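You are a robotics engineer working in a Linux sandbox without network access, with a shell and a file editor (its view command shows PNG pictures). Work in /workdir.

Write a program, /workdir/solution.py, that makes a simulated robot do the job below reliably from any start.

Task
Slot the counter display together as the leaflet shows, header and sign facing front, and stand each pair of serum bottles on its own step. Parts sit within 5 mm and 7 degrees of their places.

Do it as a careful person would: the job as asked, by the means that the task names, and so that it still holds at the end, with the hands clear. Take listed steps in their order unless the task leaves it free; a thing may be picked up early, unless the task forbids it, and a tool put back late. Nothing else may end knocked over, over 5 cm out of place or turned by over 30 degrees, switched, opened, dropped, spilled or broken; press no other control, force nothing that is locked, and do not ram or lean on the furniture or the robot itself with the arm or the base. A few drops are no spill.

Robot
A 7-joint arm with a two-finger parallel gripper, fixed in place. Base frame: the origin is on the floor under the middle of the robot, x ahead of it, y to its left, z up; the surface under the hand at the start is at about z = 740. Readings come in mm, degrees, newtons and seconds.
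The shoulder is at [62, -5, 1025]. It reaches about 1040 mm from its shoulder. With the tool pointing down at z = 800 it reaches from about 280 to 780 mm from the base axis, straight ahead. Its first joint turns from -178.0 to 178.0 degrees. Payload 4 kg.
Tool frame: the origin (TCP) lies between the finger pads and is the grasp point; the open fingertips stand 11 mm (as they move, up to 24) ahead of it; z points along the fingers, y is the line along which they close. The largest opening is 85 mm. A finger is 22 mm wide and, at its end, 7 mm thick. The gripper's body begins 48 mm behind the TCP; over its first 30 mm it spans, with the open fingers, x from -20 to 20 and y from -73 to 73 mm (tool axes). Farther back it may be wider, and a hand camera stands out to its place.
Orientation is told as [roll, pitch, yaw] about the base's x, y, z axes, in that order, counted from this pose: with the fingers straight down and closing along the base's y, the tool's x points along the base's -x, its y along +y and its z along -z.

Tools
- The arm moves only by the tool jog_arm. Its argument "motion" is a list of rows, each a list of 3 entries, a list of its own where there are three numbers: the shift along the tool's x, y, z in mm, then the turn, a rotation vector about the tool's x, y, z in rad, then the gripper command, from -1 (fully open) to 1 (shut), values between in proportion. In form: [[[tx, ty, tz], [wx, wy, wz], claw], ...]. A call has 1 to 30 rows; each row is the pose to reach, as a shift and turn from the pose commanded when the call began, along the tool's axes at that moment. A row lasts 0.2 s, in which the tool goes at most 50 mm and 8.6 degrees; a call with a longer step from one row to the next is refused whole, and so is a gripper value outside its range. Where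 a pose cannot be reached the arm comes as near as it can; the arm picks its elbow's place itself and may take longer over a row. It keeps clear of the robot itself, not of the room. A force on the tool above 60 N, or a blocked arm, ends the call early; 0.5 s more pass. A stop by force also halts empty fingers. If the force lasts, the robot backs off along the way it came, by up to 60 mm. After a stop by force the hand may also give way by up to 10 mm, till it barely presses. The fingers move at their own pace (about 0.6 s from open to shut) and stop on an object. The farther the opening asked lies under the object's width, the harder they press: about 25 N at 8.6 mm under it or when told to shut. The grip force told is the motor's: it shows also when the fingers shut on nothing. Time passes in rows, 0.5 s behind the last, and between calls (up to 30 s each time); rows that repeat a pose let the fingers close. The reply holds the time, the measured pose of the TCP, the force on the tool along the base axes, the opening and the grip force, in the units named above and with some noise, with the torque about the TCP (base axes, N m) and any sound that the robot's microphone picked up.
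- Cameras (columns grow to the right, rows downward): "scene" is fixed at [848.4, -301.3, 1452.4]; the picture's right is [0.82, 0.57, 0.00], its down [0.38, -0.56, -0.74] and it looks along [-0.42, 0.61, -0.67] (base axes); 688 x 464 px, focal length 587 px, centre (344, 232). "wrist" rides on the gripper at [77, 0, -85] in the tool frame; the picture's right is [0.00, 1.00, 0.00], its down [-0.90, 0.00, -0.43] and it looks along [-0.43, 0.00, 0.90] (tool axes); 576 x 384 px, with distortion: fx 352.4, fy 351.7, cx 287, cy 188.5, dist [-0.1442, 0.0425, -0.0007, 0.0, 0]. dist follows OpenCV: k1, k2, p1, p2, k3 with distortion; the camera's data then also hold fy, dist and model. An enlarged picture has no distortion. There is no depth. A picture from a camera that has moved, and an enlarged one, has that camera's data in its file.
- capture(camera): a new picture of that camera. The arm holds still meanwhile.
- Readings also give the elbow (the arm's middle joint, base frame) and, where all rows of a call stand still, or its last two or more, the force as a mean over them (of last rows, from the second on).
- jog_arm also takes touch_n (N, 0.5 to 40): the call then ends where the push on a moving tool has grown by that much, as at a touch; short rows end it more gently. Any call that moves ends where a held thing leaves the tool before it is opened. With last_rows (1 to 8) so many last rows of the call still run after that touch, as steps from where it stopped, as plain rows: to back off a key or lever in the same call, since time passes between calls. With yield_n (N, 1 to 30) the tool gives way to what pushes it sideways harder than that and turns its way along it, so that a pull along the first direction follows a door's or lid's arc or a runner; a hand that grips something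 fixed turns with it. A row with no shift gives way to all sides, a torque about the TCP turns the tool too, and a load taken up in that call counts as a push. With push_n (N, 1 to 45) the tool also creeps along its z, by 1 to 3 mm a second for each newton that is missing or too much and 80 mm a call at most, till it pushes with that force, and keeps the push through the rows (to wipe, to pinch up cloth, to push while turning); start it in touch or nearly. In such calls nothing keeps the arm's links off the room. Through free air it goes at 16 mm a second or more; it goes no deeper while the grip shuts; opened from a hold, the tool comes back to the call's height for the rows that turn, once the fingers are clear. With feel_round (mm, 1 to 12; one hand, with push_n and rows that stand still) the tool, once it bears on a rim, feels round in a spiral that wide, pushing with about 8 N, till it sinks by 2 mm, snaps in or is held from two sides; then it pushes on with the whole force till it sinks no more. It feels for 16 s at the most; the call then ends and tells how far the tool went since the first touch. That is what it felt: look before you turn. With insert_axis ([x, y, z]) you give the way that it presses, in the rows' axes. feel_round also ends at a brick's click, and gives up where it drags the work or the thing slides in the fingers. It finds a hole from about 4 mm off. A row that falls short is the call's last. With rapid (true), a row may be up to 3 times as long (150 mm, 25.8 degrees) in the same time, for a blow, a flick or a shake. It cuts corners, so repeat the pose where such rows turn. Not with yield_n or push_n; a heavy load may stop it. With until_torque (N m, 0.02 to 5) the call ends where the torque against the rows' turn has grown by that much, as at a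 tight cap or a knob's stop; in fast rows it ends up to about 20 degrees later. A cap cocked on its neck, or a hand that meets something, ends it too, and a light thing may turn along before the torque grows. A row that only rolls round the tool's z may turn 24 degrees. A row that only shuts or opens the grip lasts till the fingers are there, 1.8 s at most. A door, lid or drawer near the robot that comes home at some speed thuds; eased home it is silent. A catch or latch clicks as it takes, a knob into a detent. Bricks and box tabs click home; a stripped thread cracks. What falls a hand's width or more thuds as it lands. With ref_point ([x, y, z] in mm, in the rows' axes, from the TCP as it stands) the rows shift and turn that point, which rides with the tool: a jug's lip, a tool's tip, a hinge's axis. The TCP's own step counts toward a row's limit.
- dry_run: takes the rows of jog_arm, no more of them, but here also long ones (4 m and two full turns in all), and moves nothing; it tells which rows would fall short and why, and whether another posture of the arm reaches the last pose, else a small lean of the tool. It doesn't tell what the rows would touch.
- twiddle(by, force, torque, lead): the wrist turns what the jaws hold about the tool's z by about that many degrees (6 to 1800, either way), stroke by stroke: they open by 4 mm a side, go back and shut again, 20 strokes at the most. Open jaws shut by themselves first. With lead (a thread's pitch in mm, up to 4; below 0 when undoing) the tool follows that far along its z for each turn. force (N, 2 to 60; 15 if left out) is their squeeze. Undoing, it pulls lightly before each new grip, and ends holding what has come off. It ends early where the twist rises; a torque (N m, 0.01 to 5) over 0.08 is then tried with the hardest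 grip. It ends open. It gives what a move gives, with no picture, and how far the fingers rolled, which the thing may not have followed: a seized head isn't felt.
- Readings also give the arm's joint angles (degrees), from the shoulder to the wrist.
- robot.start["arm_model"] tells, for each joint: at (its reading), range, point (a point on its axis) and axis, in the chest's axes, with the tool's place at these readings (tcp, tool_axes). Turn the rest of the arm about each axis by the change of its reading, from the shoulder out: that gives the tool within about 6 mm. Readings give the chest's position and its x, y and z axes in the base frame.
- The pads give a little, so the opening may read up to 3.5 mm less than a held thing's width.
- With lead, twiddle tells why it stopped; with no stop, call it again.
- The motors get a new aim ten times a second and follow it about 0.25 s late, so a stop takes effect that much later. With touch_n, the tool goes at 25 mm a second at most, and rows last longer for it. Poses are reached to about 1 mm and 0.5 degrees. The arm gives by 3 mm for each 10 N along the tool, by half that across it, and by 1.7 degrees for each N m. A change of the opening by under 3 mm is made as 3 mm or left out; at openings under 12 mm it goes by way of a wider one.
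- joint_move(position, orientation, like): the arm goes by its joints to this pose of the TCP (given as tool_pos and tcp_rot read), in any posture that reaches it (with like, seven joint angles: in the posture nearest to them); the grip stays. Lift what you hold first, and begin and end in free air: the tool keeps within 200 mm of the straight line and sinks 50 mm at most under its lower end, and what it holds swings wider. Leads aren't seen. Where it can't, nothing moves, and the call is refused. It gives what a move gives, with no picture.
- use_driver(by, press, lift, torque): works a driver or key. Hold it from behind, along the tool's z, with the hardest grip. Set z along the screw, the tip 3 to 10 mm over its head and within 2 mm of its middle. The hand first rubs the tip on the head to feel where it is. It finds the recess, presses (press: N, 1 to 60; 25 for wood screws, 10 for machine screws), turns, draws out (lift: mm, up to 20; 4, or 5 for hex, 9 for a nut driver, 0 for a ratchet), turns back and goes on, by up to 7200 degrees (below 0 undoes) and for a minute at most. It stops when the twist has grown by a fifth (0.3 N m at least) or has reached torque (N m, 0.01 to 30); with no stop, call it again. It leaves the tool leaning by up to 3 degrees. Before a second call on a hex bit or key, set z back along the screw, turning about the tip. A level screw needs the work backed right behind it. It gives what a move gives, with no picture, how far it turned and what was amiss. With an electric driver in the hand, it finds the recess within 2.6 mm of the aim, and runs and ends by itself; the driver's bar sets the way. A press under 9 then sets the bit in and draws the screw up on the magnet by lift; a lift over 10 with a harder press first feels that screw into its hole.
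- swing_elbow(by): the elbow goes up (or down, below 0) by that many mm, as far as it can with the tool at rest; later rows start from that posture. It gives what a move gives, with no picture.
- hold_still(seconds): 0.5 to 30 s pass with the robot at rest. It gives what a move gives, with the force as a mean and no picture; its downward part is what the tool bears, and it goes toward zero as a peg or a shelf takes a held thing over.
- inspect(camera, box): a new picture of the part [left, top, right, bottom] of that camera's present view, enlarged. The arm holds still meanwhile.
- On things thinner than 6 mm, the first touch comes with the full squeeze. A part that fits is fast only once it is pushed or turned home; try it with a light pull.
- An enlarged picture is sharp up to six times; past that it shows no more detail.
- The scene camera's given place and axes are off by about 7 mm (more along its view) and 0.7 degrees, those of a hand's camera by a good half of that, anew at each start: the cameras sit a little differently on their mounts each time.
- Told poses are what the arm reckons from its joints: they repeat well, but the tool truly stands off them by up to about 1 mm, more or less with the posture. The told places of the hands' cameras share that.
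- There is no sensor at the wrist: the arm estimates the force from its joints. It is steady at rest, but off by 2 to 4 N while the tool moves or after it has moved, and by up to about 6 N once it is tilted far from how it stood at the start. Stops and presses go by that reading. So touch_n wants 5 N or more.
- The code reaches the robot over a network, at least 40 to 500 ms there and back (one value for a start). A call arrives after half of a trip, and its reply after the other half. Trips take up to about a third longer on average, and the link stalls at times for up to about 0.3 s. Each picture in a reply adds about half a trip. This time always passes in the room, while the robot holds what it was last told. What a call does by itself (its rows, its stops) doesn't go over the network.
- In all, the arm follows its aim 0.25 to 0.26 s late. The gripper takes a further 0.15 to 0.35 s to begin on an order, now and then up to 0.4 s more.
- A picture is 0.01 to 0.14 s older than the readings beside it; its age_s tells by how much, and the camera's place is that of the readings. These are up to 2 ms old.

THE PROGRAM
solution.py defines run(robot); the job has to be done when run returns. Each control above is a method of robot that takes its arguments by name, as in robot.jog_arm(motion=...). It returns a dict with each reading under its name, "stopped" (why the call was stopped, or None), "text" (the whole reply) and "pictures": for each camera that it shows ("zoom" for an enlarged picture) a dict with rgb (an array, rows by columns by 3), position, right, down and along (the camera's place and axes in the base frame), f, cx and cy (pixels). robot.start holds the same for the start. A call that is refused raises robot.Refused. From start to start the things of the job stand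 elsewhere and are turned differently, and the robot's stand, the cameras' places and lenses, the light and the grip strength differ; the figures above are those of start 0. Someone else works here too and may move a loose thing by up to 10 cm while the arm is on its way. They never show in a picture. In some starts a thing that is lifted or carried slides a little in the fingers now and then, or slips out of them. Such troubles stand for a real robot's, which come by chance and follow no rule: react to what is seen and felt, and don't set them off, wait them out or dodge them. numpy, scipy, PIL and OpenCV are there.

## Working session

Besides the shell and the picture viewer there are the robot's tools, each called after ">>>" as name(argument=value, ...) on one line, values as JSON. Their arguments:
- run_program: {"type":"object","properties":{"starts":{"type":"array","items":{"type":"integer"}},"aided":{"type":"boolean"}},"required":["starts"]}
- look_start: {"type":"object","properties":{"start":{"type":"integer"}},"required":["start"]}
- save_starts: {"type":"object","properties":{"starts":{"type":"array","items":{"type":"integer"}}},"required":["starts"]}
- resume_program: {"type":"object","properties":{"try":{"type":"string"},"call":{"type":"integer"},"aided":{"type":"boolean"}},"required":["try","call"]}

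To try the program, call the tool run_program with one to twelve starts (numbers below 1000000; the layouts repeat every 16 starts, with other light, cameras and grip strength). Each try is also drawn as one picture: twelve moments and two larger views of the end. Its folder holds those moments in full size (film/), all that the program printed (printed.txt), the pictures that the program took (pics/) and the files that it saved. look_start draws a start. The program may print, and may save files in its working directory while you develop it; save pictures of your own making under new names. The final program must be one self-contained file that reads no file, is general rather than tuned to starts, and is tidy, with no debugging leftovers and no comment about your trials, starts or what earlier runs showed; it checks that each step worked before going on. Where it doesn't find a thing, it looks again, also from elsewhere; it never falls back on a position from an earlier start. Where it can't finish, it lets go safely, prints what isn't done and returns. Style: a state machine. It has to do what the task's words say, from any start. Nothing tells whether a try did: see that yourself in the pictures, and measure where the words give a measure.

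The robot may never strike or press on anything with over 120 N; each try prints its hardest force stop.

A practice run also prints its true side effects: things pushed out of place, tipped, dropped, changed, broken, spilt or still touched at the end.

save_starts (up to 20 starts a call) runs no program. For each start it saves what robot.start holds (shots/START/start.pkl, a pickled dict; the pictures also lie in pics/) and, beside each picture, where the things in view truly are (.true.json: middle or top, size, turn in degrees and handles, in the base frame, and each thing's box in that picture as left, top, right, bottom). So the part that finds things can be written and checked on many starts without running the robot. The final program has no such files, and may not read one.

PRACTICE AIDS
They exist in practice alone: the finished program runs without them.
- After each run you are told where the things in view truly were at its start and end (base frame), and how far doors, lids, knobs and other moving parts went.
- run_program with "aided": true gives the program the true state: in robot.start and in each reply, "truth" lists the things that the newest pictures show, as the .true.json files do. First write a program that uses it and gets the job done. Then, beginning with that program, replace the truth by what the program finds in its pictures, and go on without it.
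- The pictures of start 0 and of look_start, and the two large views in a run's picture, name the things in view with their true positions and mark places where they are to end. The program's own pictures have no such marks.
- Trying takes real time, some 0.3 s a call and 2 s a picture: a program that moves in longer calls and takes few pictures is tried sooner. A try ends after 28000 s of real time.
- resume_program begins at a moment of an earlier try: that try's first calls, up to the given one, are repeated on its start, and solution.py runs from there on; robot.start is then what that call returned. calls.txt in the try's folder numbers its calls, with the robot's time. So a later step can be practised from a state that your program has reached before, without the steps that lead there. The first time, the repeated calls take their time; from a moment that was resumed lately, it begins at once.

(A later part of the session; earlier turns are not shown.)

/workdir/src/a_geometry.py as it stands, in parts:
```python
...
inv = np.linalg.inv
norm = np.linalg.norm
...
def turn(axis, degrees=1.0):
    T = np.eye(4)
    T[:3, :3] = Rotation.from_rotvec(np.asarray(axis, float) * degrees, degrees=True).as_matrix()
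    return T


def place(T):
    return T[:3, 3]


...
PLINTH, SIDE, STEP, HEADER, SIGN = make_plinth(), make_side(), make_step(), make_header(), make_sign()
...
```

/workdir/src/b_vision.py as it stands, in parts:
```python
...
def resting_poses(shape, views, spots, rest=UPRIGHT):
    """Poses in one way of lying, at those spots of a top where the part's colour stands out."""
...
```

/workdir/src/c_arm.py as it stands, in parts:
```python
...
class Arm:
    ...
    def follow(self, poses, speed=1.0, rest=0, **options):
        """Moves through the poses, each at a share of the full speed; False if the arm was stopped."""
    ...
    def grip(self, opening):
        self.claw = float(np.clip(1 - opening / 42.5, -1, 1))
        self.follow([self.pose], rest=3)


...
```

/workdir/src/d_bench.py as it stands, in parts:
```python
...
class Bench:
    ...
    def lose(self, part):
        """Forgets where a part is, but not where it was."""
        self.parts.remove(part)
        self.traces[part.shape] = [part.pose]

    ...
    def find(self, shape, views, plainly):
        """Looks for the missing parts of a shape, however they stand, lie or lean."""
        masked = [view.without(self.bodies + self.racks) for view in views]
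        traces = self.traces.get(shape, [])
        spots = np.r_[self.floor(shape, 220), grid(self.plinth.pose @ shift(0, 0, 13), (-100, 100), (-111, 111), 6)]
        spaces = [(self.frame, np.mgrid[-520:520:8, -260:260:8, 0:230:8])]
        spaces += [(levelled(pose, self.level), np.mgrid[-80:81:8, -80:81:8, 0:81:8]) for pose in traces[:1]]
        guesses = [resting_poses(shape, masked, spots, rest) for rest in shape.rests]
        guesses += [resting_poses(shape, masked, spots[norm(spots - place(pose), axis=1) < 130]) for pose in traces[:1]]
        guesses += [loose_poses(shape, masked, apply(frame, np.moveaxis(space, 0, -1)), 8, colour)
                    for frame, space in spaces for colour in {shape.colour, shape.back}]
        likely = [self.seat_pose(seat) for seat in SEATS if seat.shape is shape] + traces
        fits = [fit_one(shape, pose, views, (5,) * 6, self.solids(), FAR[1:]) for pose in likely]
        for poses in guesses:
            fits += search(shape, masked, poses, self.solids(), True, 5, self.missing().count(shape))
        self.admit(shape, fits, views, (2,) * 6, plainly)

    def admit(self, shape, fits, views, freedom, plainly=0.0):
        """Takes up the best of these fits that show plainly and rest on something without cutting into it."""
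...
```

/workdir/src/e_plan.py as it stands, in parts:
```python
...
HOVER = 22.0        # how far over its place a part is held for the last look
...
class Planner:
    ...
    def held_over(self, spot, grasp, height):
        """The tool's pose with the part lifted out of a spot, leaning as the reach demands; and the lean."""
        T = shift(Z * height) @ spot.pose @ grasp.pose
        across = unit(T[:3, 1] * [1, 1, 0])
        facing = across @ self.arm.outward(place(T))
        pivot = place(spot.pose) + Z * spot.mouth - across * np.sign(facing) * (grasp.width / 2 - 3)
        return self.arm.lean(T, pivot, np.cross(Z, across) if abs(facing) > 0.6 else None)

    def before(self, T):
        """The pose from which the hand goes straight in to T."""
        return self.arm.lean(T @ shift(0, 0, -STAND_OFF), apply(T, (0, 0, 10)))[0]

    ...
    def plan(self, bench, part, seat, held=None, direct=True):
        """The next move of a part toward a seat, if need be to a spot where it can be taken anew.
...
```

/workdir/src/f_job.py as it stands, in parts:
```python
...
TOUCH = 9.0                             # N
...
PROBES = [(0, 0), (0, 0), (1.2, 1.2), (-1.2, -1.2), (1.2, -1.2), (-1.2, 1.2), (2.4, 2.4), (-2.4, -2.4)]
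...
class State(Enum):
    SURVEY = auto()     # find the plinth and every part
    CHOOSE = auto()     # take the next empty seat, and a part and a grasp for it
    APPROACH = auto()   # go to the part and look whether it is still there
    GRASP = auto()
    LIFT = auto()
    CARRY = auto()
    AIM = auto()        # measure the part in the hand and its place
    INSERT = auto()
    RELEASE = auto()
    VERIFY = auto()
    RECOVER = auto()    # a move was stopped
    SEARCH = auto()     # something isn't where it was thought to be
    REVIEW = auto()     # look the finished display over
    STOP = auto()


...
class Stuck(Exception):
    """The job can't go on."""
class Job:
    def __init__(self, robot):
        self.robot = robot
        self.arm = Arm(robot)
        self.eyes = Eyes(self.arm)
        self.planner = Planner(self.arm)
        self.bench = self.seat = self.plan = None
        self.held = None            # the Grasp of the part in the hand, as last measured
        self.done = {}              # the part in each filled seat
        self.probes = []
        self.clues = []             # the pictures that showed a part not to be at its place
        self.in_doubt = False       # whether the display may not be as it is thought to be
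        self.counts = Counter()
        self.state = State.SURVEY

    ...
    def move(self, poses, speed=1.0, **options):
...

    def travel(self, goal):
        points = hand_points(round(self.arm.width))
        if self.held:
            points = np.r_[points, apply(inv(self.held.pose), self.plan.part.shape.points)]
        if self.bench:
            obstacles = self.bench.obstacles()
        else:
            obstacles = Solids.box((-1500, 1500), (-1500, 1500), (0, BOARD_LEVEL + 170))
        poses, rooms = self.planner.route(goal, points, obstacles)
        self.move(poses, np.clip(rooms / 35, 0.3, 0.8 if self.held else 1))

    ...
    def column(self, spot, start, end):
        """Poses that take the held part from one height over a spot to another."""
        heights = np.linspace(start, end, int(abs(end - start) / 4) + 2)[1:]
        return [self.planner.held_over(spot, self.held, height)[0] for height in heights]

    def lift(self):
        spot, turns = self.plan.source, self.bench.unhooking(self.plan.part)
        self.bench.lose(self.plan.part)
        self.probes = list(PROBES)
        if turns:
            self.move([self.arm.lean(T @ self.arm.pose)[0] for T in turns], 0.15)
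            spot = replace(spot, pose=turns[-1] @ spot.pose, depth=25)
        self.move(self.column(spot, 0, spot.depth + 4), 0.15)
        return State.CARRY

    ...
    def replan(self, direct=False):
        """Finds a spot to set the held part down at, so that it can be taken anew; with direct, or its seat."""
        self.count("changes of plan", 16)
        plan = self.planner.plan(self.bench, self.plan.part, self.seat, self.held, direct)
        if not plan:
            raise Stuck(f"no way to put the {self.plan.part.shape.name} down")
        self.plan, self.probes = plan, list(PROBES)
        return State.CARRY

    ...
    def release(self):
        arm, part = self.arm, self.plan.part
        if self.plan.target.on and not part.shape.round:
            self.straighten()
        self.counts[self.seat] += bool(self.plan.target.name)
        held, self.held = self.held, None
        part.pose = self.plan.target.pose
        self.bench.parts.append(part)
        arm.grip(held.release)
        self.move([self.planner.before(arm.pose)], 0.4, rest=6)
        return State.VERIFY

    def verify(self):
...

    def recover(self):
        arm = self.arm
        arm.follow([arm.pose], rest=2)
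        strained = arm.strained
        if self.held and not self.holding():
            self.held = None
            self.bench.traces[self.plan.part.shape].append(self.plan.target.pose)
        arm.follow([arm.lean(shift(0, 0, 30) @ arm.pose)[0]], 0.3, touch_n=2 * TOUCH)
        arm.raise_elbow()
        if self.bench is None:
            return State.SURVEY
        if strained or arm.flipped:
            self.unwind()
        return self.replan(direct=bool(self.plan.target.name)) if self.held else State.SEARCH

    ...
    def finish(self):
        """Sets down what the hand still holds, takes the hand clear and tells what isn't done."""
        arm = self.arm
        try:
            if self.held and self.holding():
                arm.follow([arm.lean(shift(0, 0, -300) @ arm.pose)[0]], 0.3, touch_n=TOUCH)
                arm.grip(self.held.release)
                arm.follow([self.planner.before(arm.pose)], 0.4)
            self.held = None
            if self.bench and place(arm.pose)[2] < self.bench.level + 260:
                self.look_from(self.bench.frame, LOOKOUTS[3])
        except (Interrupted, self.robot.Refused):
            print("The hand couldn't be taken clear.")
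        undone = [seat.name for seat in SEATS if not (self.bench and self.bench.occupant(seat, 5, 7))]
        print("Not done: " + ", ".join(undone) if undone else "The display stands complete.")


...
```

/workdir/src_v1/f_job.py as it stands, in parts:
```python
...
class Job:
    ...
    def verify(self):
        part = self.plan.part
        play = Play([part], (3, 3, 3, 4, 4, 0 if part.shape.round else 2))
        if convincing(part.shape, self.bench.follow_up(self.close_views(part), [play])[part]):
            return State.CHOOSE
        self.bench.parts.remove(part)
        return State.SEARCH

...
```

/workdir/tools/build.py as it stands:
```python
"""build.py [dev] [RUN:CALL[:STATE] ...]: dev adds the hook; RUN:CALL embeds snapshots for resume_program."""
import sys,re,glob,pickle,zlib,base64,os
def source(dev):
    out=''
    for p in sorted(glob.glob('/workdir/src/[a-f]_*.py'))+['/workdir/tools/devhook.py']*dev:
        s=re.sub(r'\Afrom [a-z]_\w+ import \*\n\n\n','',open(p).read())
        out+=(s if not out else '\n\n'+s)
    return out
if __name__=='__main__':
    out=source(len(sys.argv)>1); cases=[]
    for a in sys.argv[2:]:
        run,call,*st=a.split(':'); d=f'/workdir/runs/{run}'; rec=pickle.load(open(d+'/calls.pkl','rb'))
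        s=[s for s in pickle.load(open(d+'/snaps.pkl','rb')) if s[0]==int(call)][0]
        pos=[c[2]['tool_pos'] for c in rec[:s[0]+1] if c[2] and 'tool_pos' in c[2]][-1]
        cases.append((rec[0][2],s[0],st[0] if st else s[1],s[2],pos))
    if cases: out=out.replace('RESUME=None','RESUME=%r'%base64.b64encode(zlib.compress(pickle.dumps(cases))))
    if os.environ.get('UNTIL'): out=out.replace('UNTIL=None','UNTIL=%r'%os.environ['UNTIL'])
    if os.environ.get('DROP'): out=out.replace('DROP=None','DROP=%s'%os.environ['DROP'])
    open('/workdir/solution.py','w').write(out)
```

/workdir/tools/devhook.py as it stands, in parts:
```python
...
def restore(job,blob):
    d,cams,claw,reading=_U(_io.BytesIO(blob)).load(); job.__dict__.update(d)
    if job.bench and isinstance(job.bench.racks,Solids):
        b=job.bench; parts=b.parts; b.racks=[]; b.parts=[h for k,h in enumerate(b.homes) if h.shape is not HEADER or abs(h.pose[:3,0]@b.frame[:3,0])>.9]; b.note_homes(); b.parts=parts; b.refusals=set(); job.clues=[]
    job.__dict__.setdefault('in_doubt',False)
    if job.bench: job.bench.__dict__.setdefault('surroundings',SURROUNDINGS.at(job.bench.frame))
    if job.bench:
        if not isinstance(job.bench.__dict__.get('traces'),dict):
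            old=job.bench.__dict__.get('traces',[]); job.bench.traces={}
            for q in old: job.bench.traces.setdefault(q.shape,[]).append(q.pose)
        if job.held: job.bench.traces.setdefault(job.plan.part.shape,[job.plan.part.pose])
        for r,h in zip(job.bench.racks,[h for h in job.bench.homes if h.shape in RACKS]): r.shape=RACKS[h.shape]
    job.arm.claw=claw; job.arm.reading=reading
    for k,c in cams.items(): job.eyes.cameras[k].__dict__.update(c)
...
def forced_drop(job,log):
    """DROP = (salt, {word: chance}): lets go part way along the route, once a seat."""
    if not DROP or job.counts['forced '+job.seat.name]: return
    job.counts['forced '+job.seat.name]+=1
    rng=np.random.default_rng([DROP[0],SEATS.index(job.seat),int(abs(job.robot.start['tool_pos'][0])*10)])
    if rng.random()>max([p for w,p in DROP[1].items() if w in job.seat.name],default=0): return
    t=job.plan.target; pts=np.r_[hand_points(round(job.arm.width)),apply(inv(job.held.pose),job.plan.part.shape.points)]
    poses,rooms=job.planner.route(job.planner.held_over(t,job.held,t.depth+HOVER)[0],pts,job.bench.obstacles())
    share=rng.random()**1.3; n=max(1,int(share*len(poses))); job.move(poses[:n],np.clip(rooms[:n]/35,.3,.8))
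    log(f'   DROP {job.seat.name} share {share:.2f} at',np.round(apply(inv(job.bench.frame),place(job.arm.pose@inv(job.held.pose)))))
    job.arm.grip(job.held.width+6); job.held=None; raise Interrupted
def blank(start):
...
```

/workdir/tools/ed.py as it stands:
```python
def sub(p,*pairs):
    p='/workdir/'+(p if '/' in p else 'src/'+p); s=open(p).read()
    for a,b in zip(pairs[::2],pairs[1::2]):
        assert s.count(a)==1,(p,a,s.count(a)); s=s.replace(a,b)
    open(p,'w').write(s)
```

View /workdir/view/a.png

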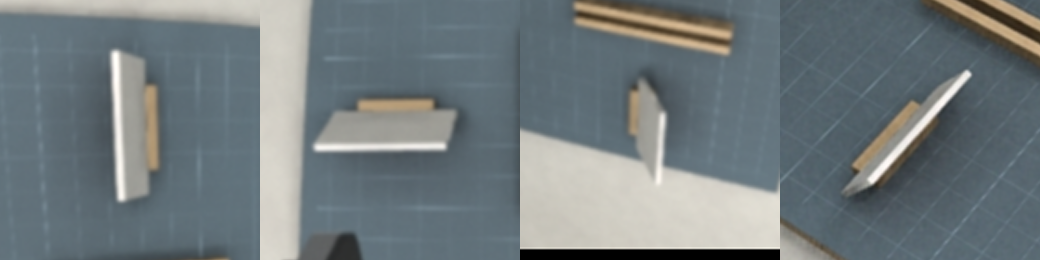

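```bash
cd /workdir && PYTHONPATH=tools:$PYTHONPATH python - <<'E'
from ed import sub
sub('src/d_bench.py','''        guesses += [resting_poses(shape, masked, spots[norm(spots - place(pose), axis=1) < 130]) for pose in traces[:1]]
''','''        guesses += [resting_poses(shape, masked, spots[norm((spots - place(pose))[:, :2], axis=1) < 130])
                    for pose in traces[:1]]
''','''        self.admit(shape, fits, views, (2,) * 6, plainly)
''','''        if shape is SIGN and traces:    # till its lettering shows, it is taken to have turned as little as it can
            fits = [fit if fit.pose[:3, 0] @ traces[0][:3, 0] > 0 else replace(fit, pose=fit.pose @ turn(Y, 180))
                    for fit in fits]
        self.admit(shape, fits, views, (2,) * 6, plainly)
''')
sub('src/f_job.py','''    VERIFY = auto()
''','''    VERIFY = auto()
    PUT_BACK = auto()   # the part in the hand can't go anywhere else as it is held
''','''        self.done = {}              # the part''','''        self.origin = None          # the Spot that it was taken from
        self.done = {}              # the part''',
'''        self.bench.lose(self.plan.part)
        self.probes = list(PROBES)
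''','''        self.bench.lose(self.plan.part)
        self.origin, self.probes = spot, list(PROBES)
''','''            raise Stuck(f"no way to put the {self.plan.part.shape.name} down")
''','''            return State.PUT_BACK
''','''    def recover(self):
''','''    def put_back(self):
        arm, spot = self.arm, self.origin
        self.travel(self.planner.held_over(spot, self.held, spot.depth + HOVER)[0])
        arm.follow(self.column(spot, spot.depth + HOVER, 0), 0.12, touch_n=TOUCH)
        self.let_go()
        return State.SEARCH

    def recover(self):
''','''        held, self.held = self.held, None
        part.pose = self.plan.target.pose
        self.bench.parts.append(part)
        arm.grip(held.release)
        self.move([self.planner.before(arm.pose)], 0.4, rest=6)
        return State.VERIFY
''','''        part.pose = self.plan.target.pose
        self.bench.parts.append(part)
        self.let_go()
        return State.VERIFY
''','''        arm, part = self.arm, self.plan.part
        if self.plan.target.on and''','''        part = self.plan.part
        if self.plan.target.on and''',
'''    def travel(self, goal):
''','''    def let_go(self):
        held, self.held = self.held, None
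        self.arm.grip(held.release)
        self.move([self.planner.before(self.arm.pose)], 0.4, rest=6)

    def travel(self, goal):
''','''            self.held = None
            self.bench.traces[self.plan.part.shape].append(self.plan.target.pose)
''','''            last_held, self.held = arm.pose @ inv(self.held.pose), None
            self.bench.traces[self.plan.part.shape] = [last_held, self.origin.pose, self.plan.target.pose]
''','''                arm.grip(self.held.release)
                arm.follow([self.planner.before(arm.pose)], 0.4)
''','''                self.let_go()
''')
sub('tools/devhook.py',"job.arm.grip(job.held.width+6); job.held=None; raise Interrupted","job.arm.grip(job.held.width+9); raise Interrupted",
"    job.__dict__.setdefault('in_doubt',False)\n","    job.__dict__.setdefault('in_doubt',False)\n    if job.origin is None and job.plan: job.origin=job.plan.source\n")
E
grep -n "^class Fit" -B1 -A6 src/b_vision.py; grep -c "" src/*.py; awk 'length>120' src/*.py; python tools/build.py dev 053_start808:338:search 053_start810:504:aim 2>&1 | tail -1; grep -n "aim>EXC" -B3 runs/053_start810/log.txt | cut -c1-60
```

```text
173-@dataclass
174:class Fit:
175-    pose: np.ndarray
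176-    seen: float         # mm of outline that the pictures should show
177-    support: float      # the share of it that they do show
178-    least: float = 1.0  # that share among the edges of the direction that shows worst
179-
180-    @property
src/a_geometry.py:421
src/b_vision.py:411
src/c_arm.py:247
src/d_bench.py:456
src/e_plan.py:282
src/f_job.py:505
115-487 841s choose>approach sign cost 18.1 to '' lean 0.5 0
116-487 881s approach>grasp  fit 632/0.92 err(1.3 -0.6 -0.9)
117-491 898s grasp>lift w 42.0 look 265/0.71/0.43
118:506 908s aim>EXC slip(-1.1 2.2 -7.8 0.4 0.5 -0.1) fit 42
```

>>> resume_program(try="053_start808", call=338, aided=true)

```text
start 808: the program ran to its end; ended at 534 s after 42 calls; force stops 0; side effects: none; picture: runs/054_start808/film.png
truly, at the start (base frame, mm): display side middle [383.0, 468.0, 824.0], turned -45.0 degrees; display side middle [341.0, 511.0, 824.0], turned -45.0 degrees; display step middle [783.0, 288.0, 763.0], turned -45.0 degrees; serum bottle middle [499.0, 239.0, 782.0], turned -20.0 degrees; serum bottle middle [376.0, 362.0, 782.0], turned -95.0 degrees; display step middle [726.0, 231.0, 763.0], turned -45.0 degrees; serum bottle middle [581.0, 157.0, 782.0], turned 30.0 degrees; serum bottle middle [458.0, 280.0, 782.0], turned -45.0 degrees; display step middle [670.0, 175.0, 763.0], turned -45.0 degrees; serum bottle middle [417.0, 321.0, 782.0], turned -70.0 degrees; serum bottle middle [540.0, 198.0, 782.0], turned 5.0 degrees; display header middle [433.0, 645.0, 800.0], turned -45.0 degrees; display sign middle [277.0, 581.0, 769.0], turned -45.0 degrees; display work board middle [528.0, 387.0, 750.0], turned -45.0 degrees; display plinth middle [557.0, 416.0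, 761.0], turned -45.0 degrees
truly, at the end (base frame, mm): display side middle [615.0, 373.0, 830.0], turned -45.0 degrees; display side middle [516.0, 472.0, 830.0], turned -45.0 degrees; display step middle [596.0, 454.0, 867.0], turned -45.0 degrees; serum bottle middle [544.0, 356.0, 850.0], turned -18.0 degrees; serum bottle middle [499.0, 402.0, 850.0], turned -104.0 degrees; display step middle [560.0, 416.0, 837.0], turned -45.0 degrees; serum bottle middle [582.0, 395.0, 880.0], turned 40.0 degrees; serum bottle middle [537.0, 439.0, 880.0], turned -31.0 degrees; display step middle [521.0, 379.0, 807.0], turned -45.0 degrees; serum bottle middle [574.0, 477.0, 910.0], turned -62.0 degrees; serum bottle middle [618.0, 431.0, 910.0], turned 18.0 degrees; display header middle [622.0, 478.0, 912.0], turned -45.0 degrees; display sign middle [488.0, 347.0, 781.0], turned -45.0 degrees; display plinth middle [558.0, 416.0, 761.0], turned -45.0 degrees; display work board middle [528.0, 387.0, 750.0], turned -45.0 degrees
The display stands complete.
```

>>> resume_program(try="053_start810", call=504, aided=true)

```text
start 810: the program ran to its end; ended at 1194 s after 107 calls; force stops 0; side effects: none; picture: runs/055_start810/film.png
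truly, at the start (base frame, mm): display side middle [454.0, 468.0, 824.0], turned -45.0 degrees; display side middle [412.0, 511.0, 824.0], turned -45.0 degrees; display step middle [853.0, 288.0, 763.0], turned -45.0 degrees; serum bottle middle [570.0, 239.0, 782.0], turned -20.0 degrees; serum bottle middle [436.0, 355.0, 782.0], turned 142.0 degrees; display step middle [797.0, 231.0, 763.0], turned -45.0 degrees; serum bottle middle [652.0, 157.0, 782.0], turned 30.0 degrees; serum bottle middle [529.0, 280.0, 782.0], turned -45.0 degrees; display step middle [740.0, 175.0, 763.0], turned -45.0 degrees; serum bottle middle [488.0, 321.0, 782.0], turned -70.0 degrees; serum bottle middle [611.0, 198.0, 782.0], turned 5.0 degrees; display header middle [503.0, 645.0, 800.0], turned -45.0 degrees; display sign middle [348.0, 581.0, 769.0], turned -45.0 degrees
truly, at the end (base frame, mm): display side middle [686.0, 377.0, 830.0], turned -45.0 degrees; display side middle [587.0, 476.0, 830.0], turned -45.0 degrees; display step middle [667.0, 458.0, 867.0], turned -45.0 degrees; serum bottle middle [616.0, 360.0, 850.0], turned -17.0 degrees; serum bottle middle [571.0, 406.0, 850.0], turned 148.0 degrees; display step middle [630.0, 421.0, 837.0], turned -45.0 degrees; serum bottle middle [653.0, 397.0, 880.0], turned 40.0 degrees; serum bottle middle [608.0, 444.0, 880.0], turned -28.0 degrees; display step middle [593.0, 384.0, 807.0], turned -45.0 degrees; serum bottle middle [644.0, 480.0, 910.0], turned -72.0 degrees; serum bottle middle [689.0, 435.0, 910.0], turned -5.0 degrees; display header middle [694.0, 482.0, 912.0], turned -45.0 degrees; display sign middle [561.0, 351.0, 781.0], turned -45.0 degrees; display work board middle [600.0, 389.0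, 750.0], turned -45.0 degrees; display plinth middle [630.0, 420.0, 761.0], turned -45.0 degrees
The display stands complete.
```

```bash
cd /workdir && for d in runs/054_* runs/055_*; do echo == $d; sed 's/; the commanded pose is//; s/| base fit.*//' $d/log.txt | grep -v "grasp>lift\|approach>grasp\|insert>release" | cut -c1-120 | head -24; done
```

```text
== runs/054_start808
338 470s search>choose missing [] sign(-315.5 -92.7 23.1)t38 err(-0.8 -0.5 -0.6) tilt 0/0 cpu18
347 470s choose>approach sign cost 6.1 to 'sign' lean 0.0 0.0 tilt 38 0 w4
361 511s aim>insert slip(-1.2 -0.0 -0.9 -0.5 0.5 0.0) fit 333/1.00 err(-0.8 0.2 -0.3) tilt 1/1 
370 522s verify>choose misfit(-1.2 0.2 -0.0) 0.4 fit 432/0.99 err(-1.2 0.6 -0.4) tilt 0/0
372 522s choose>review 
372 534s review>stop missing []  err(-0.8 -0.4 0.0) tilt 0/0
== runs/055_start810
504 0s aim>put_back slip(-1.4 0.1 -6.6 0.3 0.1 0.4) fit 504/0.88 err(0.6 -0.4 1.0) tilt 90/90 
506 939s put_back>search 
510 954s search>choose missing [] sign(-205.1 -77.9 14.3)t91 err(0.5 -1.1 -0.0) tilt 0/0 cpu19
519 954s choose>approach sign cost 17.4 to '' lean 0.0 0.0 tilt 16 75 w42 at(-161.5 -81.7 40.0)t90 cpu37
534 1014s aim>put_back slip(-0.2 2.2 -0.7 0.5 0.6 -0.4) fit 424/0.99 err(-0.9 -1.6 0.4) tilt 90/90 
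   ! 537 stopped in row 21: the held thing left the tool ['heard: thud'] F [-0.6, -2.0, 1.6] w 26.4
536 1050s put_back>EXC 
537 1054s recover>search 
539 1069s search>choose missing [] sign(-182.9 -88.2 10.2)t70 err(0.5 -1.2 -0.1) tilt 0/0 cpu17
548 1069s choose>approach sign cost 10.7 to '' lean 0.0 0.0 tilt 25 45 w80s at(-162.7 -83.4 21.0)t0
567 1124s aim>insert slip(2.0 -1.3 -0.0 0.7 1.3 -0.8) fit 425/0.84 err(-1.2 -1.0 0.4) tilt 2/1 
576 1137s verify>choose misfit(-0.2 1.9 -0.2) 0.5 fit 421/0.77 err(0.7 -0.0 -0.6) tilt 0/0
578 1137s choose>approach sign cost 4.6 to 'sign' lean 0.0 0.0 tilt 0 0 w4
592 1165s aim>insert slip(0.0 -1.3 -0.4 -0.6 -0.1 0.2) fit 424/0.97 err(0.4 -0.1 -0.7) tilt 1/0 
601 1178s verify>choose misfit(1.1 0.2 -0.1) 0.2 fit 452/0.99 err(0.7 -0.2 -0.8) tilt 0/0
603 1178s choose>review 
603 1193s review>stop missing []  err(0.7 -0.9 0.4) tilt 0/0
```

```bash
cd /workdir && python tools/build.py && cp solution.py tools/final_055.py.txt && DROP="(23,{'sign':0.5,'purple':0.12,'yellow':0.12,'pink':0.12,'step':0.12,'side':0.1,'header':0.15})" python tools/build.py dev
```

```text
(no output)
```

>>> run_program(starts=[908,909,910,911,912,913,914,915,916,917,918,919], aided=true)

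```text
start 908: the program ran to its end; ended at 701 s after 434 calls; force stops 0; side effects: none; picture: runs/056_start908/film.png
truly, at the start (base frame, mm): display side middle [419.0, 433.0, 824.0], turned -45.0 degrees; display side middle [376.0, 475.0, 824.0], turned -45.0 degrees; display step middle [818.0, 252.0, 763.0], turned -45.0 degrees; serum bottle middle [549.0, 211.0, 782.0], turned 156.0 degrees; serum bottle middle [419.0, 337.0, 782.0], turned -121.0 degrees; display step middle [762.0, 196.0, 763.0], turned -45.0 degrees; serum bottle middle [640.0, 124.0, 782.0], turned -106.0 degrees; serum bottle middle [494.0, 245.0, 782.0], turned -45.0 degrees; display step middle [705.0, 139.0, 763.0], turned -45.0 degrees; serum bottle middle [453.0, 286.0, 782.0], turned -70.0 degrees; serum bottle middle [576.0, 163.0, 782.0], turned 5.0 degrees; display header middle [468.0, 610.0, 800.0], turned -45.0 degrees; display sign middle [313.0, 546.0, 769.0], turned -45.0 degrees; display work board middle [564.0, 351.0, 750.0], turned -45.0 degrees; display plinth middle [593.0, 380.0, 761.0], turned -45.0 degrees
truly, at the end (base frame, mm): display side middle [648.0, 338.0, 830.0], turned -45.0 degrees; display side middle [549.0, 437.0, 830.0], turned -45.0 degrees; display step middle [630.0, 419.0, 867.0], turned -45.0 degrees; serum bottle middle [578.0, 321.0, 850.0], turned 166.0 degrees; serum bottle middle [533.0, 366.0, 850.0], turned -126.0 degrees; display step middle [592.0, 382.0, 837.0], turned -45.0 degrees; serum bottle middle [615.0, 358.0, 880.0], turned -89.0 degrees; serum bottle middle [569.0, 406.0, 880.0], turned -26.0 degrees; display step middle [556.0, 344.0, 807.0], turned -45.0 degrees; serum bottle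 middle [606.0, 443.0, 910.0], turned -65.0 degrees; serum bottle middle [652.0, 396.0, 910.0], turned -168.0 degrees; display header middle [655.0, 444.0, 912.0], turned -45.0 degrees; display sign middle [523.0, 310.0, 781.0], turned -45.0 degrees; display work board middle [563.0, 350.0, 750.0], turned -45.0 degrees; display plinth middle [592.0, 380.0, 761.0], turned -45.0 degrees
The display stands complete.

start 909: the program ran to its end; ended at 1196 s after 572 calls; force stops 0; side effects: none; picture: runs/056_start909/film.png
truly, at the start (base frame, mm): display side middle [206.0, 503.0, 824.0], turned -45.0 degrees; display side middle [164.0, 546.0, 824.0], turned -45.0 degrees; display step middle [606.0, 323.0, 763.0], turned -45.0 degrees; serum bottle middle [341.0, 281.0, 782.0], turned 108.0 degrees; serum bottle middle [199.0, 397.0, 782.0], turned -95.0 degrees; display step middle [549.0, 267.0, 763.0], turned -45.0 degrees; serum bottle middle [404.0, 192.0, 782.0], turned 30.0 degrees; serum bottle middle [282.0, 330.0, 782.0], turned -7.0 degrees; display step middle [493.0, 210.0, 763.0], turned -45.0 degrees; serum bottle middle [248.0, 375.0, 782.0], turned 91.0 degrees; serum bottle middle [363.0, 233.0, 782.0], turned 5.0 degrees; display header middle [256.0, 680.0, 800.0], turned -45.0 degrees; display sign middle [100.0, 617.0, 769.0], turned -45.0 degrees; display work board middle [351.0, 422.0, 750.0], turned -45.0 degrees; display plinth middle [380.0, 451.0, 761.0], turned -45.0 degrees
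truly, at the end (base frame, mm): display side middle [437.0, 412.0, 830.0], turned -45.0 degrees; display side middle [338.0, 512.0, 830.0], turned -45.0 degrees; display step middle [382.0, 456.0, 837.0], turned 135.0 degrees; serum bottle middle [320.0, 442.0, 850.0], turned 116.0 degrees; serum bottle middle [366.0, 396.0, 850.0], turned -99.0 degrees; display step middle [344.0, 419.0, 807.0], turned 135.0 degrees; serum bottle middle [359.0, 479.0, 880.0], turned 69.0 degrees; serum bottle middle [405.0, 432.0, 880.0], turned -20.0 degrees; display step middle [419.0, 494.0, 867.0], turned -45.0 degrees; serum bottle middle [441.0, 471.0, 910.0], turned 66.0 degrees; serum bottle middle [397.0, 517.0, 910.0], turned 14.0 degrees; display header middle [443.0, 519.0, 912.0], turned -45.0 degrees; display sign middle [153.0, 608.0, 754.0], turned -42.0 degrees; display work board middle [352.0, 422.0, 750.0], turned -45.0 degrees; display plinth middle [381.0, 455.0, 761.0], turned -45.0 degrees
Stopped: too many looks for a way to take the sign
Not done: sign

start 910: the program ran to its end; ended at 1241 s after 783 calls; force stops 0; side effects: none; picture: runs/056_start910/film.png
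truly, at the start (base frame, mm): display side middle [277.0, 574.0, 824.0], turned -45.0 degrees; display side middle [235.0, 617.0, 824.0], turned -45.0 degrees; display step middle [677.0, 394.0, 763.0], turned -45.0 degrees; serum bottle middle [393.0, 345.0, 782.0], turned -20.0 degrees; serum bottle middle [257.0, 493.0, 782.0], turned 98.0 degrees; display step middle [620.0, 337.0, 763.0], turned -45.0 degrees; serum bottle middle [475.0, 263.0, 782.0], turned 30.0 degrees; serum bottle middle [352.0, 386.0, 782.0], turned -45.0 degrees; display step middle [564.0, 281.0, 763.0], turned -45.0 degrees; serum bottle middle [311.0, 427.0, 782.0], turned -70.0 degrees; serum bottle middle [438.0, 291.0, 782.0], turned 114.0 degrees; display header middle [327.0, 751.0, 800.0], turned -45.0 degrees; display sign middle [171.0, 687.0, 769.0], turned -45.0 degrees; display work board middle [422.0, 493.0, 750.0], turned -45.0 degrees; display plinth middle [451.0, 522.0, 761.0], turned -45.0 degrees
truly, at the end (base frame, mm): display side middle [511.0, 481.0, 830.0], turned -46.0 degrees; display side middle [413.0, 581.0, 830.0], turned -46.0 degrees; display step middle [494.0, 562.0, 867.0], turned 134.0 degrees; serum bottle middle [395.0, 510.0, 850.0], turned -5.0 degrees; serum bottle middle [439.0, 465.0, 850.0], turned 68.0 degrees; display step middle [456.0, 525.0, 837.0], turned 134.0 degrees; serum bottle middle [479.0, 503.0, 880.0], turned 36.0 degrees; serum bottle middle [434.0, 547.0, 880.0], turned -37.0 degrees; display step middle [418.0, 488.0, 807.0], turned 135.0 degrees; serum bottle middle [517.0, 539.0, 910.0], turned -77.0 degrees; serum bottle middle [472.0, 586.0, 910.0], turned 174.0 degrees; display header middle [519.0, 587.0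, 912.0], turned -46.0 degrees; display sign middle [384.0, 457.0, 781.0], turned -46.0 degrees; display work board middle [423.0, 495.0, 750.0], turned -45.0 degrees; display plinth middle [454.0, 524.0, 761.0], turned -46.0 degrees
The display stands complete.

start 911: the program ran to its end; ended at 792 s after 433 calls; force stops 0; side effects: none; picture: runs/056_start911/film.png
truly, at the start (base frame, mm): display side middle [383.0, 397.0, 824.0], turned -45.0 degrees; display side middle [341.0, 440.0, 824.0], turned -45.0 degrees; display step middle [783.0, 217.0, 763.0], turned -45.0 degrees; serum bottle middle [502.0, 184.0, 782.0], turned -126.0 degrees; serum bottle middle [376.0, 291.0, 782.0], turned -95.0 degrees; display step middle [726.0, 161.0, 763.0], turned -45.0 degrees; serum bottle middle [598.0, 97.0, 782.0], turned -76.0 degrees; serum bottle middle [458.0, 209.0, 782.0], turned -45.0 degrees; display step middle [670.0, 104.0, 763.0], turned -45.0 degrees; serum bottle middle [417.0, 250.0, 782.0], turned -70.0 degrees; serum bottle middle [540.0, 127.0, 782.0], turned 5.0 degrees; display header middle [433.0, 574.0, 800.0], turned -45.0 degrees; display sign middle [277.0, 511.0, 769.0], turned -45.0 degrees; display plinth middle [557.0, 345.0, 761.0], turned -45.0 degrees; display work board middle [528.0, 316.0, 750.0], turned -45.0 degrees
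truly, at the end (base frame, mm): display side middle [615.0, 300.0, 830.0], turned -45.0 degrees; display side middle [516.0, 400.0, 830.0], turned -45.0 degrees; display step middle [597.0, 382.0, 867.0], turned -45.0 degrees; serum bottle middle [545.0, 285.0, 850.0], turned -115.0 degrees; serum bottle middle [500.0, 329.0, 850.0], turned -100.0 degrees; display step middle [560.0, 344.0, 837.0], turned -45.0 degrees; serum bottle middle [583.0, 321.0, 880.0], turned -51.0 degrees; serum bottle middle [538.0, 367.0, 880.0], turned -43.0 degrees; display step middle [523.0, 307.0, 807.0], turned -45.0 degrees; serum bottle middle [574.0, 404.0, 910.0], turned -69.0 degrees; serum bottle middle [619.0, 360.0, 910.0], turned 43.0 degrees; display header middle [623.0, 406.0, 912.0], turned -45.0 degrees; display sign middle [488.0, 274.0, 781.0], turned -45.0 degrees; display work board middle [528.0, 316.0, 750.0], turned -45.0 degrees; display plinth middle [559.0, 343.0, 761.0], turned -45.0 degrees
The display stands complete.

start 912: the program ran to its end; ended at 809 s after 445 calls; force stops 0; side effects: none; picture: runs/056_start912/film.png
truly, at the start (base frame, mm): display side middle [313.0, 397.0, 824.0], turned -45.0 degrees; display side middle [270.0, 440.0, 824.0], turned -45.0 degrees; display step middle [712.0, 217.0, 763.0], turned -45.0 degrees; serum bottle middle [429.0, 168.0, 782.0], turned -20.0 degrees; serum bottle middle [313.0, 301.0, 782.0], turned -23.0 degrees; display step middle [655.0, 161.0, 763.0], turned -45.0 degrees; serum bottle middle [511.0, 86.0, 782.0], turned 30.0 degrees; serum bottle middle [400.0, 219.0, 782.0], turned -45.0 degrees; display step middle [599.0, 104.0, 763.0], turned -45.0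 degrees; serum bottle middle [346.0, 250.0, 782.0], turned -70.0 degrees; serum bottle middle [470.0, 127.0, 782.0], turned 5.0 degrees; display header middle [362.0, 574.0, 800.0], turned -45.0 degrees; display sign middle [206.0, 511.0, 769.0], turned -45.0 degrees; display plinth middle [486.0, 345.0, 761.0], turned -45.0 degrees; display work board middle [458.0, 316.0, 750.0], turned -45.0 degrees
truly, at the end (base frame, mm): display side middle [541.0, 303.0, 830.0], turned -45.0 degrees; display side middle [442.0, 402.0, 830.0], turned -45.0 degrees; display step middle [523.0, 385.0, 867.0], turned -45.0 degrees; serum bottle middle [472.0, 287.0, 850.0], turned -17.0 degrees; serum bottle middle [426.0, 331.0, 850.0], turned -27.0 degrees; display step middle [486.0, 347.0, 837.0], turned -45.0 degrees; serum bottle middle [509.0, 325.0, 880.0], turned 49.0 degrees; serum bottle middle [463.0, 370.0, 880.0], turned -32.0 degrees; display step middle [448.0, 310.0, 807.0], turned -45.0 degrees; serum bottle middle [500.0, 409.0, 910.0], turned -58.0 degrees; serum bottle middle [546.0, 362.0, 910.0], turned 39.0 degrees; display header middle [548.0, 409.0, 912.0], turned -45.0 degrees; display sign middle [417.0, 275.0, 781.0], turned -45.0 degrees; display work board middle [456.0, 314.0, 750.0], turned -45.0 degrees; display plinth middle [485.0, 345.0, 761.0], turned -45.0 degrees
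The display stands complete.

start 913: the program ran to its end; ended at 771 s after 423 calls; force stops 0; side effects: cd yellow0 on the floor; picture: runs/056_start913/film.png
truly, at the start (base frame, mm): display side middle [383.0, 397.0, 824.0], turned -45.0 degrees; display side middle [341.0, 440.0, 824.0], turned -45.0 degrees; display step middle [783.0, 217.0, 763.0], turned -45.0 degrees; serum bottle middle [499.0, 185.0, 782.0], turned -29.0 degrees; serum bottle middle [367.0, 291.0, 782.0], turned 71.0 degrees; display step middle [726.0, 161.0, 763.0], turned -45.0 degrees; serum bottle middle [581.0, 86.0, 782.0], turned 30.0 degrees; serum bottle middle [458.0, 209.0, 782.0], turned -45.0 degrees; display step middle [670.0, 104.0, 763.0], turned -45.0 degrees; serum bottle middle [417.0, 250.0, 782.0], turned -70.0 degrees; serum bottle middle [540.0, 127.0, 782.0], turned 5.0 degrees; display header middle [433.0, 574.0, 800.0], turned -45.0 degrees; display sign middle [277.0, 511.0, 769.0], turned -45.0 degrees; display work board middle [528.0, 316.0, 750.0], turned -45.0 degrees; display plinth middle [557.0, 345.0, 761.0], turned -45.0 degrees
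truly, at the end (base frame, mm): display side middle [613.0, 302.0, 830.0], turned -45.0 degrees; display side middle [515.0, 402.0, 830.0], turned -45.0 degrees; display step middle [596.0, 384.0, 867.0], turned -45.0 degrees; serum bottle middle [499.0, 185.0, 782.0], turned -29.0 degrees; serum bottle middle [367.0, 291.0, 782.0], turned 71.0 degrees; display step middle [558.0, 347.0, 837.0], turned -45.0 degrees; serum bottle middle [536.0, 369.0, 880.0], turned -14.0 degrees; display step middle [520.0, 309.0, 807.0], turned -45.0 degrees; serum bottle middle [574.0, 408.0, 910.0], turned -67.0 degrees; serum bottle middle [618.0, 363.0, 910.0], turned 38.0 degrees; display header middle [621.0, 408.0, 912.0], turned -45.0 degrees; display sign middle [277.0, 511.0, 769.0], turned -45.0 degrees; display work board middle [528.0, 316.0, 750.0], turned -45.0 degrees; display plinth middle [558.0, 346.0, 761.0], turned -45.0 degrees
Stopped: too many looks for a way to take the right yellow bottle
Not done: right yellow bottle, left pink bottle, right pink bottle, sign

start 914: the program ran to its end; ended at 1103 s after 628 calls; force stops 0; side effects: cd pink1 on the floor; picture: runs/056_start914/film.png
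truly, at the start (base frame, mm): display side middle [313.0, 397.0, 824.0], turned -45.0 degrees; display side middle [270.0, 440.0, 824.0], turned -45.0 degrees; display step middle [712.0, 217.0, 763.0], turned -45.0 degrees; serum bottle middle [429.0, 168.0, 782.0], turned -20.0 degrees; serum bottle middle [293.0, 315.0, 782.0], turned 21.0 degrees; display step middle [655.0, 161.0, 763.0], turned -45.0 degrees; serum bottle middle [511.0, 86.0, 782.0], turned 30.0 degrees; serum bottle middle [387.0, 209.0, 782.0], turned -45.0 degrees; display step middle [599.0, 104.0, 763.0], turned -45.0 degrees; serum bottle middle [346.0, 250.0, 782.0], turned -70.0 degrees; serum bottle middle [485.0, 136.0, 782.0], turned -149.0 degrees; display header middle [362.0, 574.0, 800.0], turned -45.0 degrees; display sign middle [206.0, 511.0, 769.0], turned -45.0 degrees; display work board middle [457.0, 316.0, 750.0], turned -45.0 degrees; display plinth middle [486.0, 345.0, 761.0], turned -45.0 degrees
truly, at the end (base frame, mm): display side middle [543.0, 302.0, 830.0], turned -45.0 degrees; display side middle [444.0, 401.0, 830.0], turned -45.0 degrees; display step middle [524.0, 383.0, 867.0], turned -45.0 degrees; serum bottle middle [427.0, 331.0, 850.0], turned -4.0 degrees; display step middle [488.0, 346.0, 837.0], turned -45.0 degrees; serum bottle middle [465.0, 368.0, 880.0], turned 65.0 degrees; serum bottle middle [510.0, 323.0, 880.0], turned 12.0 degrees; display step middle [449.0, 308.0, 807.0], turned -45.0 degrees; serum bottle middle [502.0, 406.0, 910.0], turned -71.0 degrees; serum bottle middle [547.0, 361.0, 910.0], turned -113.0 degrees; display header middle [549.0, 408.0, 912.0], turned -45.0 degrees; display sign middle [206.0, 510.0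, 769.0], turned -45.0 degrees; display work board middle [457.0, 316.0, 750.0], turned -45.0 degrees; display plinth middle [487.0, 345.0, 761.0], turned -45.0 degrees
Stopped: too many looks for a way to take the right pink bottle
Not done: right pink bottle, sign

start 915: the program ran to its end; ended at 644 s after 415 calls; force stops 0; side effects: none; picture: runs/056_start915/film.png
truly, at the start (base frame, mm): display side middle [277.0, 574.0, 824.0], turned -45.0 degrees; display side middle [235.0, 617.0, 824.0], turned -45.0 degrees; display step middle [677.0, 394.0, 763.0], turned -45.0 degrees; serum bottle middle [393.0, 345.0, 782.0], turned -20.0 degrees; serum bottle middle [252.0, 500.0, 782.0], turned -98.0 degrees; display step middle [620.0, 337.0, 763.0], turned -45.0 degrees; serum bottle middle [475.0, 263.0, 782.0], turned 30.0 degrees; serum bottle middle [358.0, 399.0, 782.0], turned 75.0 degrees; display step middle [564.0, 281.0, 763.0], turned -45.0 degrees; serum bottle middle [311.0, 427.0, 782.0], turned -70.0 degrees; serum bottle middle [434.0, 304.0, 782.0], turned 5.0 degrees; display header middle [327.0, 751.0, 800.0], turned -45.0 degrees; display sign middle [171.0, 687.0, 769.0], turned -45.0 degrees; display work board middle [422.0, 493.0, 750.0], turned -45.0 degrees; display plinth middle [451.0, 522.0, 761.0], turned -45.0 degrees
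truly, at the end (base frame, mm): display side middle [509.0, 481.0, 830.0], turned -45.0 degrees; display side middle [410.0, 581.0, 830.0], turned -45.0 degrees; display step middle [492.0, 562.0, 867.0], turned 135.0 degrees; serum bottle middle [394.0, 510.0, 850.0], turned -2.0 degrees; serum bottle middle [440.0, 465.0, 850.0], turned -123.0 degrees; display step middle [454.0, 525.0, 837.0], turned 135.0 degrees; serum bottle middle [431.0, 547.0, 880.0], turned 56.0 degrees; serum bottle middle [478.0, 503.0, 880.0], turned 66.0 degrees; display step middle [417.0, 487.0, 807.0], turned 135.0 degrees; serum bottle middle [514.0, 539.0, 910.0], turned -77.0 degrees; serum bottle middle [469.0, 585.0, 910.0], turned 20.0 degrees; display header middle [516.0, 588.0, 912.0], turned -45.0 degrees; display sign middle [384.0, 454.0, 781.0], turned -45.0 degrees; display work board middle [422.0, 493.0, 750.0], turned -45.0 degrees; display plinth middle [453.0, 524.0, 761.0], turned -45.0 degrees
The display stands complete.

start 916: the program ran to its end; ended at 950 s after 563 calls; force stops 0; side effects: none; picture: runs/056_start916/film.png
truly, at the start (base frame, mm): display side middle [383.0, 468.0, 824.0], turned -45.0 degrees; display side middle [341.0, 511.0, 824.0], turned -45.0 degrees; display step middle [783.0, 288.0, 763.0], turned -45.0 degrees; serum bottle middle [503.0, 256.0, 782.0], turned -175.0 degrees; serum bottle middle [376.0, 362.0, 782.0], turned -95.0 degrees; display step middle [726.0, 231.0, 763.0], turned -45.0 degrees; serum bottle middle [581.0, 157.0, 782.0], turned 30.0 degrees; serum bottle middle [458.0, 280.0, 782.0], turned -45.0 degrees; display step middle [670.0, 175.0, 763.0], turned -45.0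 degrees; serum bottle middle [417.0, 321.0, 782.0], turned -70.0 degrees; serum bottle middle [540.0, 198.0, 782.0], turned 5.0 degrees; display header middle [433.0, 645.0, 800.0], turned -45.0 degrees; display sign middle [277.0, 581.0, 769.0], turned -45.0 degrees; display work board middle [528.0, 387.0, 750.0], turned -45.0 degrees; display plinth middle [557.0, 416.0, 761.0], turned -45.0 degrees
truly, at the end (base frame, mm): display side middle [612.0, 373.0, 830.0], turned -45.0 degrees; display side middle [512.0, 471.0, 830.0], turned -45.0 degrees; display step middle [593.0, 454.0, 867.0], turned -45.0 degrees; serum bottle middle [543.0, 355.0, 850.0], turned -173.0 degrees; serum bottle middle [496.0, 401.0, 850.0], turned -105.0 degrees; display step middle [556.0, 416.0, 837.0], turned -45.0 degrees; serum bottle middle [578.0, 394.0, 880.0], turned 45.0 degrees; serum bottle middle [533.0, 438.0, 880.0], turned -29.0 degrees; display step middle [519.0, 378.0, 807.0], turned -45.0 degrees; serum bottle middle [570.0, 475.0, 910.0], turned -65.0 degrees; serum bottle middle [617.0, 431.0, 910.0], turned 31.0 degrees; display header middle [618.0, 479.0, 912.0], turned -45.0 degrees; display sign middle [487.0, 345.0, 781.0], turned -44.0 degrees; display work board middle [526.0, 385.0, 750.0], turned -45.0 degrees; display plinth middle [555.0, 415.0, 761.0], turned -45.0 degrees
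The display stands complete.

start 917: the program ran to its end; ended at 521 s after 353 calls; force stops 0; side effects: none; picture: runs/056_start917/film.png
truly, at the start (base frame, mm): display side middle [313.0, 468.0, 824.0], turned -45.0 degrees; display side middle [270.0, 511.0, 824.0], turned -45.0 degrees; display step middle [712.0, 288.0, 763.0], turned -45.0 degrees; serum bottle middle [429.0, 239.0, 782.0], turned -20.0 degrees; serum bottle middle [305.0, 362.0, 782.0], turned -95.0 degrees; display step middle [655.0, 231.0, 763.0], turned -45.0 degrees; serum bottle middle [491.0, 149.0, 782.0], turned 39.0 degrees; serum bottle middle [387.0, 280.0, 782.0], turned -45.0 degrees; display step middle [590.0, 201.0, 763.0], turned 137.0 degrees; serum bottle middle [346.0, 321.0, 782.0], turned -70.0 degrees; serum bottle middle [470.0, 198.0, 782.0], turned 5.0 degrees; display header middle [362.0, 645.0, 800.0], turned -45.0 degrees; display sign middle [206.0, 581.0, 769.0], turned -45.0 degrees
truly, at the end (base frame, mm): display side middle [545.0, 373.0, 830.0], turned -45.0 degrees; display side middle [446.0, 472.0, 830.0], turned -45.0 degrees; display step middle [526.0, 454.0, 867.0], turned -45.0 degrees; serum bottle middle [474.0, 358.0, 850.0], turned -4.0 degrees; serum bottle middle [429.0, 402.0, 850.0], turned -102.0 degrees; display step middle [490.0, 416.0, 837.0], turned -45.0 degrees; serum bottle middle [512.0, 394.0, 880.0], turned 67.0 degrees; serum bottle middle [467.0, 440.0, 880.0], turned -39.0 degrees; display step middle [451.0, 379.0, 807.0], turned 135.0 degrees; serum bottle middle [505.0, 477.0, 910.0], turned -69.0 degrees; serum bottle middle [549.0, 432.0, 910.0], turned 33.0 degrees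; display header middle [552.0, 478.0, 912.0], turned -45.0 degrees; display sign middle [418.0, 347.0, 781.0], turned -45.0 degrees; display work board middle [458.0, 387.0, 750.0], turned -45.0 degrees; display plinth middle [488.0, 416.0, 761.0], turned -45.0 degrees
The display stands complete.

start 918: the program ran to its end; ended at 347 s after 198 calls; force stops 0; side effects: none; picture: runs/056_start918/film.png
truly, at the start (base frame, mm): display side middle [313.0, 468.0, 824.0], turned -45.0 degrees; display side middle [270.0, 511.0, 824.0], turned -45.0 degrees; display step middle [712.0, 288.0, 763.0], turned -45.0 degrees; serum bottle middle [429.0, 239.0, 782.0], turned -20.0 degrees; serum bottle middle [305.0, 362.0, 782.0], turned -95.0 degrees; display step middle [655.0, 231.0, 763.0], turned -45.0 degrees; serum bottle middle [499.0, 141.0, 782.0], turned 105.0 degrees; serum bottle middle [387.0, 280.0, 782.0], turned -45.0 degrees; display step middle [599.0, 175.0, 763.0], turned -45.0 degrees; serum bottle middle [346.0, 321.0, 782.0], turned -70.0 degrees; serum bottle middle [470.0, 198.0, 782.0], turned 5.0 degrees; display header middle [362.0, 645.0, 800.0], turned -45.0 degrees; display sign middle [206.0, 581.0, 769.0], turned -45.0 degrees; display work board middle [458.0, 387.0, 750.0], turned -45.0 degrees; display plinth middle [486.0, 416.0, 761.0], turned -45.0 degrees
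truly, at the end (base frame, mm): display side middle [543.0, 374.0, 830.0], turned -45.0 degrees; display side middle [444.0, 473.0, 830.0], turned -45.0 degrees; display step middle [525.0, 455.0, 867.0], turned -45.0 degrees; serum bottle middle [429.0, 239.0, 782.0], turned -20.0 degrees; serum bottle middle [305.0, 362.0, 782.0], turned -95.0 degrees; display step middle [488.0, 418.0, 837.0], turned -45.0 degrees; serum bottle middle [499.0, 141.0, 782.0], turned 105.0 degrees; serum bottle middle [387.0, 280.0, 782.0], turned -45.0 degrees; display step middle [450.0, 381.0, 807.0], turned -45.0 degrees; serum bottle middle [346.0, 321.0, 782.0], turned -70.0 degrees; serum bottle middle [470.0, 198.0, 782.0], turned 5.0 degrees; display header middle [414.0, 713.0, 748.0], turned -36.0 degrees; display sign middle [206.0, 581.0, 769.0], turned -45.0 degrees; display work board middle [458.0, 387.0, 750.0], turned -45.0 degrees; display plinth middle [487.0, 416.0, 761.0], turned -45.0 degrees
Stopped: too many looks for a way to take the header
Not done: header, left purple bottle, right purple bottle, left yellow bottle, right yellow bottle, left pink bottle, right pink bottle, sign

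start 919: the program ran to its end; ended at 601 s after 380 calls; force stops 0; side effects: none; picture: runs/056_start919/film.png
truly, at the start (base frame, mm): display side middle [313.0, 468.0, 824.0], turned -45.0 degrees; display side middle [270.0, 511.0, 824.0], turned -45.0 degrees; display step middle [739.0, 286.0, 763.0], turned -32.0 degrees; serum bottle middle [429.0, 239.0, 782.0], turned -20.0 degrees; serum bottle middle [284.0, 385.0, 782.0], turned 146.0 degrees; display step middle [655.0, 231.0, 763.0], turned -45.0 degrees; serum bottle middle [511.0, 157.0, 782.0], turned 30.0 degrees; serum bottle middle [387.0, 280.0, 782.0], turned -45.0 degrees; display step middle [599.0, 175.0, 763.0], turned -45.0 degrees; serum bottle middle [346.0, 321.0, 782.0], turned -70.0 degrees; serum bottle middle [470.0, 198.0, 782.0], turned 5.0 degrees; display header middle [362.0, 645.0, 800.0], turned -45.0 degrees; display sign middle [206.0, 581.0, 769.0], turned -45.0 degrees; display work board middle [457.0, 387.0, 750.0], turned -45.0 degrees; display plinth middle [486.0, 416.0, 761.0], turned -45.0 degrees; display leaflet middle [661.0, 625.0, 873.0], turned -43.0 degrees
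truly, at the end (base frame, mm): display side middle [541.0, 373.0, 830.0], turned -45.0 degrees; display side middle [441.0, 472.0, 830.0], turned -45.0 degrees; display step middle [522.0, 454.0, 867.0], turned -45.0 degrees; serum bottle middle [424.0, 401.0, 850.0], turned -10.0 degrees; serum bottle middle [470.0, 356.0, 850.0], turned 131.0 degrees; display step middle [485.0, 417.0, 837.0], turned -45.0 degrees; serum bottle middle [508.0, 395.0, 880.0], turned 52.0 degrees; serum bottle middle [464.0, 440.0, 880.0], turned -30.0 degrees; display step middle [447.0, 379.0, 807.0], turned -45.0 degrees; serum bottle middle [500.0, 476.0, 910.0], turned -80.0 degrees; serum bottle middle [546.0, 432.0, 910.0], turned 27.0 degrees; display header middle [548.0, 478.0, 912.0], turned -45.0 degrees; display sign middle [415.0, 346.0, 781.0], turned -45.0 degrees; display work board middle [456.0, 386.0, 750.0], turned -45.0 degrees; display plinth middle [485.0, 416.0, 761.0], turned -45.0 degrees
The display stands complete.
```

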